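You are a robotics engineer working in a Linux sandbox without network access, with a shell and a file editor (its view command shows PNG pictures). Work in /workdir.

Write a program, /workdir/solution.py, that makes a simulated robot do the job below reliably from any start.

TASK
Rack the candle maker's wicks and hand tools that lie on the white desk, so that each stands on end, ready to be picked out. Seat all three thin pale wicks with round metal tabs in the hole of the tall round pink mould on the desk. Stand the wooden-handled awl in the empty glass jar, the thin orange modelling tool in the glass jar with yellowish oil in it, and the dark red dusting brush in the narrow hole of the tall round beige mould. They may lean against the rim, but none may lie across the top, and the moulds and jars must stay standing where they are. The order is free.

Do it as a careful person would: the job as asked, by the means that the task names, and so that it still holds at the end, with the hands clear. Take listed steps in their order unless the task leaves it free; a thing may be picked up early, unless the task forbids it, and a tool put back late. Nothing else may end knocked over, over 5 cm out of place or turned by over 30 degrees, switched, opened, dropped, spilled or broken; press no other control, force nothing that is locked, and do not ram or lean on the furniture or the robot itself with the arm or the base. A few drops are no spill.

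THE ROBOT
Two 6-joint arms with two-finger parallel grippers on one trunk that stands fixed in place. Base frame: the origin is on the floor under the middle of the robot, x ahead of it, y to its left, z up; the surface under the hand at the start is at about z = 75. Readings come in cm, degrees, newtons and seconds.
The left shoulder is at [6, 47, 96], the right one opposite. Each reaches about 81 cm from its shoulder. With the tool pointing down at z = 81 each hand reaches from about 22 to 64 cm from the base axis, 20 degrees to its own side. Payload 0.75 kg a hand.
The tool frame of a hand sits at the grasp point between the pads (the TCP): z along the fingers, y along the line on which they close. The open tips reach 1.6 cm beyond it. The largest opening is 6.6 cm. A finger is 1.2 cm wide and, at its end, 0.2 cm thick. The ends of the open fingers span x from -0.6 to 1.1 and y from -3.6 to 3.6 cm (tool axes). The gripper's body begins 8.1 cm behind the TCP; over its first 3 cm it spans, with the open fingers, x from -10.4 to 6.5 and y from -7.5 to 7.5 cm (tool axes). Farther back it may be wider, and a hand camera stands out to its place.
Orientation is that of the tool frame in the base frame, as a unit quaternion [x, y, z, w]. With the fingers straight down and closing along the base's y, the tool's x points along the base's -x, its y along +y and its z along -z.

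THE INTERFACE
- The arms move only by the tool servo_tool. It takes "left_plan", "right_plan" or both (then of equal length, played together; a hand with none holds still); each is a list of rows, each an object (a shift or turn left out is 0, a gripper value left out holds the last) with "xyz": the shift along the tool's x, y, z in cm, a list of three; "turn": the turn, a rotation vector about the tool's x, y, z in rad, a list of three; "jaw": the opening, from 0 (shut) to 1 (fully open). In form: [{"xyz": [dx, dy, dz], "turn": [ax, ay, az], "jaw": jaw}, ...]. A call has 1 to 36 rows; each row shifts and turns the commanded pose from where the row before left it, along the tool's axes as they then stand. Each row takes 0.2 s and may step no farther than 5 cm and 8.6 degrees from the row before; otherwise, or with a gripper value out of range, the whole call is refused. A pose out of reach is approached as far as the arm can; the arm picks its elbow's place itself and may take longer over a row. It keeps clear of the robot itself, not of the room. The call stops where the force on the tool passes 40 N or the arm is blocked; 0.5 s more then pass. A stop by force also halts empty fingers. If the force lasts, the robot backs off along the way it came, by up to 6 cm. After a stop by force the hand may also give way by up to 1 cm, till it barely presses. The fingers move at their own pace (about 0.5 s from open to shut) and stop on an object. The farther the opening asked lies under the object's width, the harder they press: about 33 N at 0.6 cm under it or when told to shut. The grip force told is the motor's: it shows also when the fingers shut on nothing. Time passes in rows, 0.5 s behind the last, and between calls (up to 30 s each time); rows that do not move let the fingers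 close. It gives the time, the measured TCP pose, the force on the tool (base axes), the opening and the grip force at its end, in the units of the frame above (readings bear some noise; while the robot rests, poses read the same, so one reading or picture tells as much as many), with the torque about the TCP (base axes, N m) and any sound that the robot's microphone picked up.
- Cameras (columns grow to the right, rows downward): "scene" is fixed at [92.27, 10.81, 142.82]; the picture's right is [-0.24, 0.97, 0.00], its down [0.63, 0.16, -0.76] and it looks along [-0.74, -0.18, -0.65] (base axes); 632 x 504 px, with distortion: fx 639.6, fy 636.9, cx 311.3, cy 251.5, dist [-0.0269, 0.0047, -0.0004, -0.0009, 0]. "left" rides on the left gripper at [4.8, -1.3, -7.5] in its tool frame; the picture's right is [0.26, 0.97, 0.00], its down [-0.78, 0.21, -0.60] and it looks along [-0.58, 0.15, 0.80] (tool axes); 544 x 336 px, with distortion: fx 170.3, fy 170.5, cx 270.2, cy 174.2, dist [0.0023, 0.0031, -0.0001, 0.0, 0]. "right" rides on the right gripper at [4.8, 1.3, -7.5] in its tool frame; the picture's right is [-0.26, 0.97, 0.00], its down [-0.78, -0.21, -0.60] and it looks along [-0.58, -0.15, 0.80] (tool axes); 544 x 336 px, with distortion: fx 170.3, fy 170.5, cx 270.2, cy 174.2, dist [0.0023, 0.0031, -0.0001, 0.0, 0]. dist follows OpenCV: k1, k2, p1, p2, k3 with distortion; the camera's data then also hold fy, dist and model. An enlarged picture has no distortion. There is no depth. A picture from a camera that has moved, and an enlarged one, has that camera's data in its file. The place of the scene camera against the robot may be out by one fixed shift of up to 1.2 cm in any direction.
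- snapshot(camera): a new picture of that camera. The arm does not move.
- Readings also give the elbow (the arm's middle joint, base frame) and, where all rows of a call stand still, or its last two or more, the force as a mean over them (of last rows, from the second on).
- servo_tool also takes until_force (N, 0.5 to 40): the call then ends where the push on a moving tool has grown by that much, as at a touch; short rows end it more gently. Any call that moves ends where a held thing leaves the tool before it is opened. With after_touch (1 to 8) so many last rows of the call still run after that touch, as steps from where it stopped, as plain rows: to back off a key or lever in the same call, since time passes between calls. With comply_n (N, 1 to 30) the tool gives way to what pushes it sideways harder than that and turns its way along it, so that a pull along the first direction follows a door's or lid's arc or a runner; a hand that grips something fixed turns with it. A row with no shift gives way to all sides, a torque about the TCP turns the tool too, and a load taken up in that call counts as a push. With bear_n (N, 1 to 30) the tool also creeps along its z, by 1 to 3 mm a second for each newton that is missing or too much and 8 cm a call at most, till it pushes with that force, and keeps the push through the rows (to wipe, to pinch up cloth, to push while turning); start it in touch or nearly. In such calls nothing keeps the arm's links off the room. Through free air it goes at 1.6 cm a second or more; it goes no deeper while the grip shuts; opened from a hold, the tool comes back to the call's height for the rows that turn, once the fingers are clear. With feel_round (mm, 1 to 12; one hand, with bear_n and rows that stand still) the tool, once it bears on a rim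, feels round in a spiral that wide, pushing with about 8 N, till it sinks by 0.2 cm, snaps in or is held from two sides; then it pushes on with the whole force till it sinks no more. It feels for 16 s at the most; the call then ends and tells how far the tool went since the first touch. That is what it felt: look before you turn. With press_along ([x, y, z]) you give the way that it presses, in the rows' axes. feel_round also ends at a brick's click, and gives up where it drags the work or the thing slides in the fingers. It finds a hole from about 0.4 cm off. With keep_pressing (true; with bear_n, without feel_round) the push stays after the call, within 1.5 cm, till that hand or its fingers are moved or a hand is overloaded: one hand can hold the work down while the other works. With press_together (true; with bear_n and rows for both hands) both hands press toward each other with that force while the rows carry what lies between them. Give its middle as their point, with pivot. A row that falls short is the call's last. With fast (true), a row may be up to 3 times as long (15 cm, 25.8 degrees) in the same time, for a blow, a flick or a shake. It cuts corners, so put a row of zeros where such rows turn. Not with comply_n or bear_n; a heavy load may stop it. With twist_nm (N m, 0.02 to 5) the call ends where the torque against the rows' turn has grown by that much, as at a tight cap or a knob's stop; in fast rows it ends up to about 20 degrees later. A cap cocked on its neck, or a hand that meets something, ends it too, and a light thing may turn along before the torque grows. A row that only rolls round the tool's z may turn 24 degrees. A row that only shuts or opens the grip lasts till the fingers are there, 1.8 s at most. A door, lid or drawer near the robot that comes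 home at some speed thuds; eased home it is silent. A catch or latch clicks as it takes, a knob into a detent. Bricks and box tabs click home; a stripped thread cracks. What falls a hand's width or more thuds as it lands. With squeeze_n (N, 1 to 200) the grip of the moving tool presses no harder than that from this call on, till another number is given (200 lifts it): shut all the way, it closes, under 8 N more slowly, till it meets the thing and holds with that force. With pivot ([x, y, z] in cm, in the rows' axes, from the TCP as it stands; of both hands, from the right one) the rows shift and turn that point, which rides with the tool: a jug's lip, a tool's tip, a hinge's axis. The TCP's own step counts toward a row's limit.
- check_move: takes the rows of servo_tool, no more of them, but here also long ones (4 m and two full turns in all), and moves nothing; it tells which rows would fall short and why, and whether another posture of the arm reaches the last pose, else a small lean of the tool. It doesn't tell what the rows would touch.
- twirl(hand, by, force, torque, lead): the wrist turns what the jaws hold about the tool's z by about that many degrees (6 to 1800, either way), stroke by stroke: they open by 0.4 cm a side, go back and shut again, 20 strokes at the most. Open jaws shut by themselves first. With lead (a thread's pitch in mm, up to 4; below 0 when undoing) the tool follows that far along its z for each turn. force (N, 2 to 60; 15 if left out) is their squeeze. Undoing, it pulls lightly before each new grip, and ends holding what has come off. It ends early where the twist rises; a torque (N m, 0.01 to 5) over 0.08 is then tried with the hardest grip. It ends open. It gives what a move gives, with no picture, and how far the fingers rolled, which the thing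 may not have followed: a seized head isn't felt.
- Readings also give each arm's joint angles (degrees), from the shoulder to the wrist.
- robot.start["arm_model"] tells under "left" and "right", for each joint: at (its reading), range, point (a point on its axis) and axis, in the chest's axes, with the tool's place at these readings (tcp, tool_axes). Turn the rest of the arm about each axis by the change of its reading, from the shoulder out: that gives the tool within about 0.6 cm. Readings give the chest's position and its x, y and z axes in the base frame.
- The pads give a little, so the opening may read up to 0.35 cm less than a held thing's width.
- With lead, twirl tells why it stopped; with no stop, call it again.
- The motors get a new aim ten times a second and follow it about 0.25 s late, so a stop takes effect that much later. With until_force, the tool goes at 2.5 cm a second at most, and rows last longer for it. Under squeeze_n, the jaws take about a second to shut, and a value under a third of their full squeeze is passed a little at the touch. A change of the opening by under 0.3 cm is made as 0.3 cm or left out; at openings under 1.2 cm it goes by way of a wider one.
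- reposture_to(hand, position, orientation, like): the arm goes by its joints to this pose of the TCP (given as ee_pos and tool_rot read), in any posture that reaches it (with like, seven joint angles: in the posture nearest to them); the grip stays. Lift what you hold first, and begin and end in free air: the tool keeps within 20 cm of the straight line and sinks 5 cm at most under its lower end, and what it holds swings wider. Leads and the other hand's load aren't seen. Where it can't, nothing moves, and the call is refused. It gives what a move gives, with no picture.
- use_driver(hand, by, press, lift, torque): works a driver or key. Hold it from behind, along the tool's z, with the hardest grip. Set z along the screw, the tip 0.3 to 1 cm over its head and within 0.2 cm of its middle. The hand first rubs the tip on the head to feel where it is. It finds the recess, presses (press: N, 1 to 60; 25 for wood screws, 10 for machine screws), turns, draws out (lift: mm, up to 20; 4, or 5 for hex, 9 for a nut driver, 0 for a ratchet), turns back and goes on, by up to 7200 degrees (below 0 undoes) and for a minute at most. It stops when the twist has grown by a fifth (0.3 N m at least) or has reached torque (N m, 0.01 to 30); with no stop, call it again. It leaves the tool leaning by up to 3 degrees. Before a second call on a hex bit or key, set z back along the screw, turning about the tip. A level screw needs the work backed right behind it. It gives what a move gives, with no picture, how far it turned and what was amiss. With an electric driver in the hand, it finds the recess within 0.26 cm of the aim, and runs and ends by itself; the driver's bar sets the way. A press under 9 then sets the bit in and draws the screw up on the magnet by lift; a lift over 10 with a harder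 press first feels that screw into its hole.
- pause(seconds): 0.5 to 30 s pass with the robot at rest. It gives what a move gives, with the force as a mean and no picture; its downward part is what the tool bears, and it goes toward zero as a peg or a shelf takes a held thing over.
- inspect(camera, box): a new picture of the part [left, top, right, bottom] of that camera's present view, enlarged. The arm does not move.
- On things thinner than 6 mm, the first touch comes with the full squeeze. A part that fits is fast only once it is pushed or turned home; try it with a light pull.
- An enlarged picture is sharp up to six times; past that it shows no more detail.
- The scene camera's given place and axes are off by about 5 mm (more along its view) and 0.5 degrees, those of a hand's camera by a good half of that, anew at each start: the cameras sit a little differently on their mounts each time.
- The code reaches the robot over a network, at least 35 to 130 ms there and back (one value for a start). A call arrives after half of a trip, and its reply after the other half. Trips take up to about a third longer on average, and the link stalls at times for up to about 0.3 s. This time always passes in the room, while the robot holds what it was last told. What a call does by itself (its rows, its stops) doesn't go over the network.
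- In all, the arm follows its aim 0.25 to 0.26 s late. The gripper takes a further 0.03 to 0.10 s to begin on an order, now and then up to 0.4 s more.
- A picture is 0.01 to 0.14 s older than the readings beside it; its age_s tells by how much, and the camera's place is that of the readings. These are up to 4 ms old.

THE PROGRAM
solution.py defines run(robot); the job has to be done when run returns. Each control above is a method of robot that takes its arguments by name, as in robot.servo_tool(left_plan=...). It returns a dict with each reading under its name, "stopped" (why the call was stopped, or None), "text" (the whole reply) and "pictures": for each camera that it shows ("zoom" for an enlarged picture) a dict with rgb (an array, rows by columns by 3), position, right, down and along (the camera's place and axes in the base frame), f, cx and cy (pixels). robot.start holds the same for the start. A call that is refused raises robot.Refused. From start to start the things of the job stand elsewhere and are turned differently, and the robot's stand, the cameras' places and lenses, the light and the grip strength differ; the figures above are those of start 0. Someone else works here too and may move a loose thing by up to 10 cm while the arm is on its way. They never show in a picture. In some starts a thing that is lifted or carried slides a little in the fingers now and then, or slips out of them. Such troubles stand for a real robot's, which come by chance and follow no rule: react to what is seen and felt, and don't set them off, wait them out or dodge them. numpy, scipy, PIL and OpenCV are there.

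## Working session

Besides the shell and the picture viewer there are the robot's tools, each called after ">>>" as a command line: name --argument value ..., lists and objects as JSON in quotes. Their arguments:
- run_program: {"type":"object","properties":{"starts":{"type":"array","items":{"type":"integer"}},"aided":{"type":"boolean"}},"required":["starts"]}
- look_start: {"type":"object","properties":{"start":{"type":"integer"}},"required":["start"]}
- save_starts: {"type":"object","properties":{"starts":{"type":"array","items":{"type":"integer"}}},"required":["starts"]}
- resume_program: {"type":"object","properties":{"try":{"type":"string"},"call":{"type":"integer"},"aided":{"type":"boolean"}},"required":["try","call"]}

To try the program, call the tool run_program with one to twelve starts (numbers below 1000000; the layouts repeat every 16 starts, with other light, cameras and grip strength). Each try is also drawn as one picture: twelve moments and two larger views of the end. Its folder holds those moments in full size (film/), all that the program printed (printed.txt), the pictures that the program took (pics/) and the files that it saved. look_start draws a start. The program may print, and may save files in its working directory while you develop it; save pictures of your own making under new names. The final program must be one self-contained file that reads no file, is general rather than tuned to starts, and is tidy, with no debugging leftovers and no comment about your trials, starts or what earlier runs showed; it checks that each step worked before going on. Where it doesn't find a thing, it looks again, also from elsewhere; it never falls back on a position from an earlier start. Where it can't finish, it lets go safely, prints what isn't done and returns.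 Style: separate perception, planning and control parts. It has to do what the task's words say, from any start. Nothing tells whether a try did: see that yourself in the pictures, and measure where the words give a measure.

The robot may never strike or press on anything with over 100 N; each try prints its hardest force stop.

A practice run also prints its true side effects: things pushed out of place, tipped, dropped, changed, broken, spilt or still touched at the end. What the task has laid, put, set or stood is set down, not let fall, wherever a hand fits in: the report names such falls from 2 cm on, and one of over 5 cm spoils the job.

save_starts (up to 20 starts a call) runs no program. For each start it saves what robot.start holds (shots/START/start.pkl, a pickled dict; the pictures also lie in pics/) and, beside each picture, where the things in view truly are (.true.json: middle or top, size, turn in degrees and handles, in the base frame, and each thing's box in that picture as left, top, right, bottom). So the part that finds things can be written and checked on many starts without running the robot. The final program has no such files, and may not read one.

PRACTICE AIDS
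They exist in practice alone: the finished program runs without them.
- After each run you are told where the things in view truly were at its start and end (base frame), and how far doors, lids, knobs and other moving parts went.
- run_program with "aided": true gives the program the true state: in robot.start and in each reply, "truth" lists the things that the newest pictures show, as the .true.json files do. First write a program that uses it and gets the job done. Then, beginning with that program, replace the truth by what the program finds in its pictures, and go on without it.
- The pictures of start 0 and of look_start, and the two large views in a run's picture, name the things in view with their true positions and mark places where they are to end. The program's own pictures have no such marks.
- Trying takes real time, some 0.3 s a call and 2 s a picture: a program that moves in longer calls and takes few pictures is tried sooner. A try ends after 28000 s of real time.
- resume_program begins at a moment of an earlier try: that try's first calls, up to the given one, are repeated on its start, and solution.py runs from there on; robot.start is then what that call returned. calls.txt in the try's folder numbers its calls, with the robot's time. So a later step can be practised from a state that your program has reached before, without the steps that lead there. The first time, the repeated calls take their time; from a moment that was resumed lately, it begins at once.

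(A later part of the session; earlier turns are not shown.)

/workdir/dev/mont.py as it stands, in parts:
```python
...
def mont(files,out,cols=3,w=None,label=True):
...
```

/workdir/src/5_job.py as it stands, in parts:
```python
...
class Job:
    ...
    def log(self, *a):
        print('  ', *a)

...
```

```bash
cd /workdir; for d in runs/007* runs/008*; do echo $d; cat $d/printed.txt | sed 's/array//g' | cut -c1-220; done
```

```text
runs/007_start0
wick [27.01 20.   75.33] 0.8242027667006281 left [7.8 1.  0.  0. ] [-56.37  20.98 126.5    0.    32.52 123.63]
   touch [-0.04  0.1   0.09] [ 0.46 -0.24  1.03] [-3.2, 5.4, 24.9]
   shut 0.07 [-0.07 -0.02  0.1 ] [-0.2, -2.2, 19.0] 32.9
   lifted 0.07
   seating 0.08350565175849077 [ -7.18  35.41 115.64 -96.5   86.74 147.79] [ 0. -1.  0.] [ 0.06 -0.03  1.  ]
   aim [-0.76 -0.37 -0.53] [-0.65 -0.51  3.01]
   aim [ 0.07 -0.    0.16] [ 0.02 -0.05  0.11]
   down [ 0.09 -0.09  0.1 ] [0.5, 1.1, 0.8]
     true [41.8 21.4 81. ] [(([ 0.8, -0.6,  1.1]), 4, [77.1, 87.1])]
     true [41.8 21.4 81. ] [(([ 0.6, -0.4,  1. ]), 0, [77.0, 87.0])]
     true [41.8 21.4 81. ] [(([ 0.6, -0.4,  1. ]), 0, [77.0, 87.0])]
wick [36.99 12.   75.33] 2.1817133313280324 left [7.8 1.  5.  5. ] [-45.75  46.71  74.89  -0.12  65.47 -45.91]
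   touch [-0.07  0.07  0.14] [ 0.07 -0.17  0.9 ] [-7.0, 5.5, 10.3]
   shut 0.09 [-0.06  0.01  0.07] [-7.9, 6.4, 8.4] 33.3
   lifted 0.09
   seating 0.8042590165659386 [ -62.69   41.74   95.15   73.87   98.37 -141.64] [ 0.71  0.7  -0.08] [-0.    0.07  1.  ]
   aim [ 0.03 -0.69  0.11] [ 0.02 -1.09  6.52]
   aim [0.64 0.47 0.15] [ 0.07  0.85 -1.19]
SETBACK the left arm fell short of its aim
Traceback (most recent call last):
  File "solution.py", line 816, in run
    self.seat(arm, held)
    ~~~~~~~~~^^^^^^^^^^^
  File "solution.py", line 787, in seat
    arm.settle(holder.mouth + plan.seat + 0.3 * UP, held.foot, tries=2)
    ~~~~~~~~~~^^^^^^^^^^^^^^^^^^^^^^^^^^^^^^^^^^^^^^^^^^^^^^^^^^^^^^^^^
  File "solution.py", line 677, in settle
    self.shift(error, step=1.0)
    ~~~~~~~~~~^^^^^^^^^^^^^^^^^
  File "solution.py", line 665, in shift
    self.follow([Pose(start.pos + share * by, start.rot @ turn(twist, share))
    ~~~~~~~~~~~^^^^^^^^^^^^^^^^^^^^^^^^^^^^^^^^^^^^^^^^^^^^^^^^^^^^^^^^^^^^^^
  File "solution.py", line 658, in follow
    raise Setback(f"the {self.hand} arm fell short of its aim")
<run_path>.Setback: the left arm fell short of its aim

During handling of the above exception, another exception occurred:

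Traceback (most recent call last):
  File "solution.py", line 828, in run
    def run(robot): Job(Rec(robot)).run()
                    ~~~~~~~~~~~~~~~~~~~^^
  File "solution.py", line 820, in run
    arm.shift(5 * UP)
    ~~~~~~~~~^^^^^^^^
  File "solution.py", line 665, in shift
    self.follow([Pose(start.pos + share * by, start.rot @ turn(twist, share))
    ~~~~~~~~~~~^^^^^^^^^^^^^^^^^^^^^^^^^^^^^^^^^^^^^^^^^^^^^^^^^^^^^^^^^^^^^^
  File "solution.py", line 658, in follow
    raise Setback(f"the {self.hand} arm fell short of its aim")
<run_path>.Setback: the left arm fell short of its aim
runs/007_start2
wick [27.01 20.   75.33] 0.7993031553789653 left [7.8 1.  0.  0. ] [-56.37  20.99 126.54   0.    32.47 123.63]
   touch [-0.01 -0.01  0.03] [ 0.32 -0.54  1.06] [0.8, 0.7, 22.0]
SETBACK stopped in row 1 (left hand): the force on the tool passed its limit at 43 N (the readings are from after the stop); the commanded pose is now the measured one
wick [27.21 20.5  75.33] 0.8065266291171043 left [7.8 1.  0.  0. ] [-55.42  20.51 127.5    0.    31.99 127.58]
   touch [-0.06 -0.11  0.06] [ 0.23 -0.52  0.95] [-1.0, -0.8, 26.2]
SETBACK stopped in row 1 (left hand): the force on the tool passed its limit at 45 N (the readings are from after the stop); the commanded pose is now the measured one
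wick [27.49 20.9  75.33] 0.4496907928939581 left [7.8 1.  5.  0. ] [-45.05  26.76 115.12  -4.91  42.   -37.29]
   touch [-0.05 -0.14  0.02] [ 0.25 -0.47  1.12] [2.9, -4.5, 23.9]
SETBACK stopped in row 1 (left hand): the force on the tool passed its limit at 40 N (the readings are from after the stop); the commanded pose is now the measured one
wick [27.59 21.3  75.33] 0.47855914452854625 left [7.8 1.  5.  0. ] [-42.85  25.07 118.53  -6.7   39.26 -52.55]
   touch [ 0.03 -0.29  0.26] [ 0.56 -0.71  1.27] [2.2, -4.9, 17.9]
   shut 0.0 [-0.04 -0.24  0.02] [5.1, -6.8, 11.8] 24.2
   lifted 0.0
SETBACK empty
wick [27.59 20.9  75.33] 0.4466088311199659 left [7.8 1.  5.  0. ] [-45.25  27.04 114.55  -4.59  42.43 -34.75]
   touch [-0.03 -0.04 -0.  ] [ 0.36 -0.31  1.22] [-1.1, 3.4, 25.5]
SETBACK stopped in row 1 (left hand): the force on the tool passed its limit at 42 N (the readings are from after the stop); the commanded pose is now the measured one
wick [27.69 21.3  75.33] 0.42451277663348774 left [7.8 1.  5.  0. ] [-46.85  27.74 113.15  -2.57  43.82 -18.92]
   touch [ 0.03 -0.24  0.27] [ 0.58 -0.68  1.69] [1.2, -2.1, 32.5]
SETBACK stopped in row 1 (left hand): the force on the tool passed its limit at 49 N (the readings are from after the stop); the commanded pose is now the measured one
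wick [27.79 21.8  75.33] 0.44736748908684415 left [7.8 1.  5.  0. ] [-43.84  26.33 115.98  -4.71  41.68 -35.21]
   touch [-0.08  0.07  0.02] [ 0.24 -0.18  0.93] [-3.5, 1.5, 18.5]
   shut 0.06 [-0.02  0.41  0.02] [-4.1, 8.1, 17.6] 31.1
   lifted 0.06
   seating 0.051075047929905484 [-46.45  33.26 116.05 -52.33 -66.39  27.34] [ 1.    0.   -0.06] [ 0.03 -0.06  1.  ]
   aim [0.15 0.33 0.12] [0.07 0.48 3.41]
   aim [-0.17  0.1  -0.1 ] [-0.12 -0.1  -0.09]
   down [0.07 0.08 0.12] [-5.5, 7.4, 6.6]
     true [52.3 21.1 81. ] [(([ 0.6, -0.8,  1.1]), 175, [77.1, 87.1])]
     true [52.3 21.1 81. ] [(([-0.2, -1.3,  0.8]), 164, [76.8, 86.9])]
     true [52.3 21.1 81. ] [(([-1.5, -0.5,  0. ]), 142, [76.5, 85.5])]
wick [36.99 12.   75.33] 2.040788203685493 left [7.8 1.  5.  0. ] [-44.27  44.4   79.56  -4.04  59.68 -42.12]
   touch [-0.13  0.01  0.06] [ 0.13 -0.17  0.96] [-6.3, 5.8, 12.6]
SETBACK stopped in row 1 (left hand): the force on the tool passed its limit at 40 N (the readings are from after the stop); the commanded pose is now the measured one
wick [36.99 12.4  75.33] 2.0351166081181833 left [7.8 1.  5.  0. ] [-44.01  44.04  80.3   -3.96  59.38 -40.88]
   touch [-0.14  0.04  0.04] [ 0.01 -0.39  1.39] [-12.3, 9.7, 15.8]
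   shut 0.06 [-0.06  0.31  0.06] [-6.9, 6.5, 15.3] 30.6
   lifted 0.06
   seating 1.5014904293710343 [ -52.15   42.85   94.11   93.47   82.   -140.43] [ 0.87  0.5  -0.06] [-0.    0.07  1.  ]
   aim [ 0.06  0.33 -0.38] [ 0.11 -0.11  6.42]
   aim [-0.04 -0.04  0.13] [0.01 0.05 0.12]
   down [ 0.19 -0.55  1.28] [-12.0, 7.4, 22.2]
     true [52.3 21.1 81. ] [(([-1.5, -0.6, -0.2]), 144, [76.3, 85.2]), (([0. , 0.5, 2.3]), 3, [78.3, 88.4])]
     true [52.3 21.  81. ] [(([-1.6, -0.3, -0.1]), 142, [76.5, 85.2]), (([0.1, 0.5, 1. ]), 1, [77.0, 87.1])]
     true [52.4 21.  81. ] [(([0.5, 1.4, 0. ]), 142, [76.6, 85.5]), (([-1.8,  0.4,  0.5]), 35, [76.8, 86.1])]
runs/008*cat: 'runs/008*/printed.txt': No such file or directory
```

View /workdir/runs/007_start0/film.png

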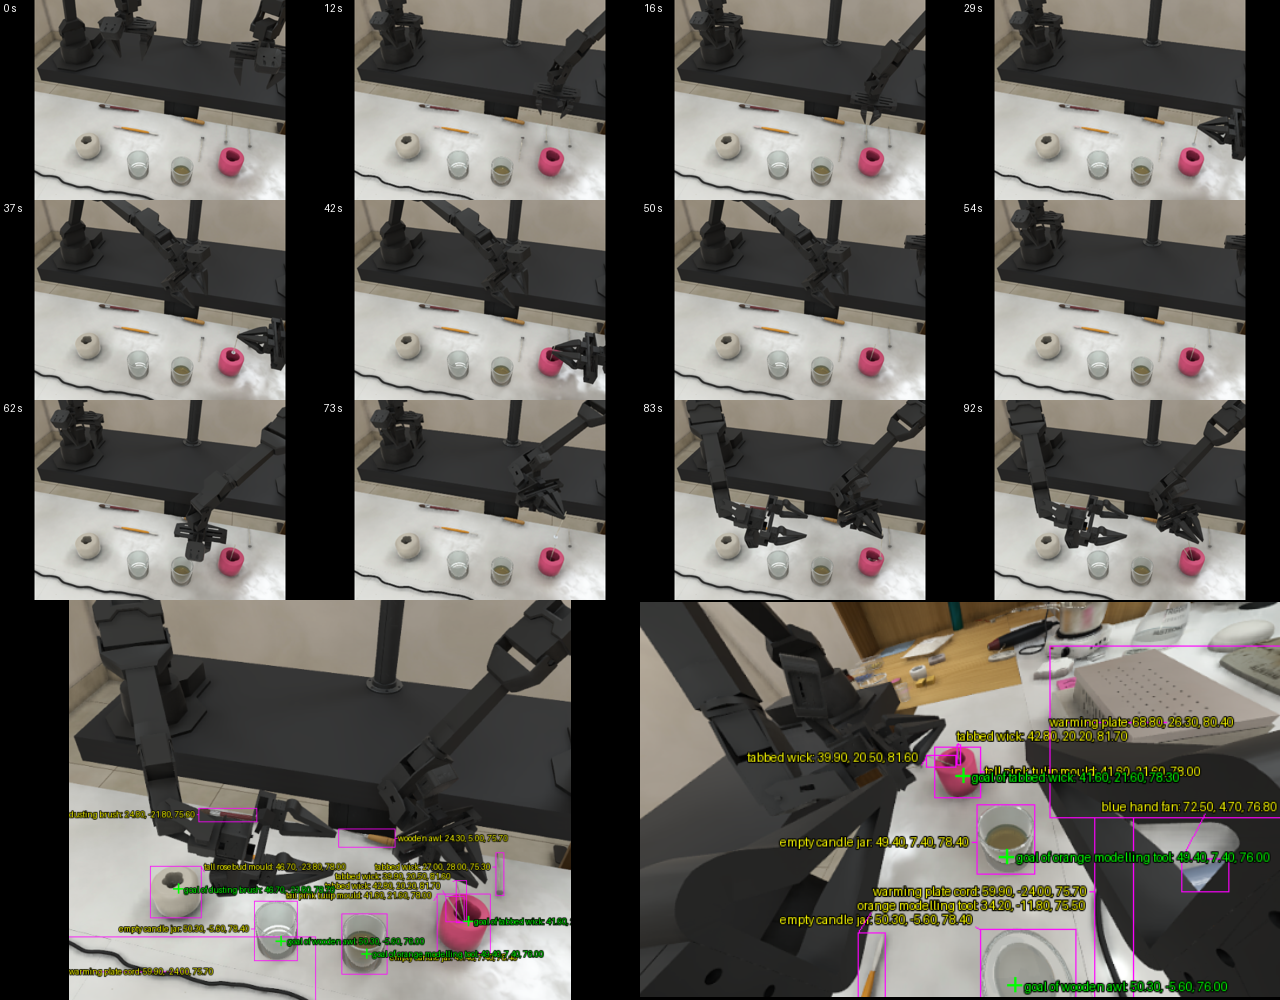

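```bash
cd /workdir && tail -22 runs/007_start0/calls.txt; ls runs/007_start0 runs/007_start0/film; cat > dev/data.py <<'EOF'
import pickle,glob,cv2,os
def load(d):
    L=pickle.load(open(glob.glob(d+'/**/log.pkl',recursive=True)[0],'rb'))
    F=sorted([f for f in glob.glob(d+'/pics/*.png') if not os.path.basename(f).startswith('000')],key=lambda f:int(os.path.basename(f).split('_')[0]))
    for e in L:
        if 'n' in e: e['file']=F[e['n']-1]
    return L
def pic(e): return dict(e['pic'],rgb=cv2.imread(e['file'])[...,::-1].copy())
EOF
python3 -c "
import sys;sys.path.insert(0,'dev')
from data import *;from mont import mont
L=load('runs/007_start0');F=[e['file'] for e in L if not e['tag'].startswith('tile')];print([(e['tag'],e['file'][-12:]) for e in L]);mont(F[:6]+F[8:10]+F[-4:],'tmp/a.png',4)"
```

```text
81 73.3 s servo_tool
82 74.3 s servo_tool
83 77.8 s servo_tool
84 78.0 s snapshot
85 78.1 s inspect
86 78.3 s snapshot
87 78.5 s inspect
88 80.5 s servo_tool
89 81.6 s servo_tool
90 82.6 s servo_tool
91 82.8 s snapshot
92 82.9 s inspect
93 83.1 s snapshot
94 83.3 s inspect
95 84.4 s servo_tool
96 85.3 s servo_tool
97 86.2 s servo_tool
98 87.4 s servo_tool
99 89.0 s servo_tool
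100 90.1 s servo_tool
101 91.1 s servo_tool
102 92.4 s servo_tool
runs/007_start0:
calls.txt
film
film.png
log.pkl
pics
printed.txt
solution.py

runs/007_start0/film:
00_0s.png
01_12s.png
02_16s.png
03_29s.png
04_37s.png
05_42s.png
06_50s.png
07_54s.png
08_62s.png
09_73s.png
10_83s.png
11_92s.png
[('tile6', '004_zoom.png'), ('tile6', '005_zoom.png'), ('tile6', '006_zoom.png'), ('tile6', '007_zoom.png'), ('tile6', '008_zoom.png'), ('tile6', '009_zoom.png'), ('tile6', '010_zoom.png'), ('tile6', '011_zoom.png'), ('tile6', '012_zoom.png'), ('tile6', '013_zoom.png'), ('close', '018_left.png'), ('closez', '020_zoom.png'), ('close', '025_left.png'), ('closez', '027_zoom.png'), ('aim', '041_zoom.png'), ('aim', '043_zoom.png'), ('aim', '047_zoom.png'), ('aim', '049_zoom.png'), ('check', '060_zoom.png'), ('check', '062_zoom.png'), ('close', '069_left.png'), ('closez', '071_zoom.png'), ('close', '076_left.png'), ('closez', '078_zoom.png'), ('aim', '091_zoom.png'), ('aim', '093_zoom.png'), ('aim', '098_zoom.png'), ('aim', '100_zoom.png')]
```

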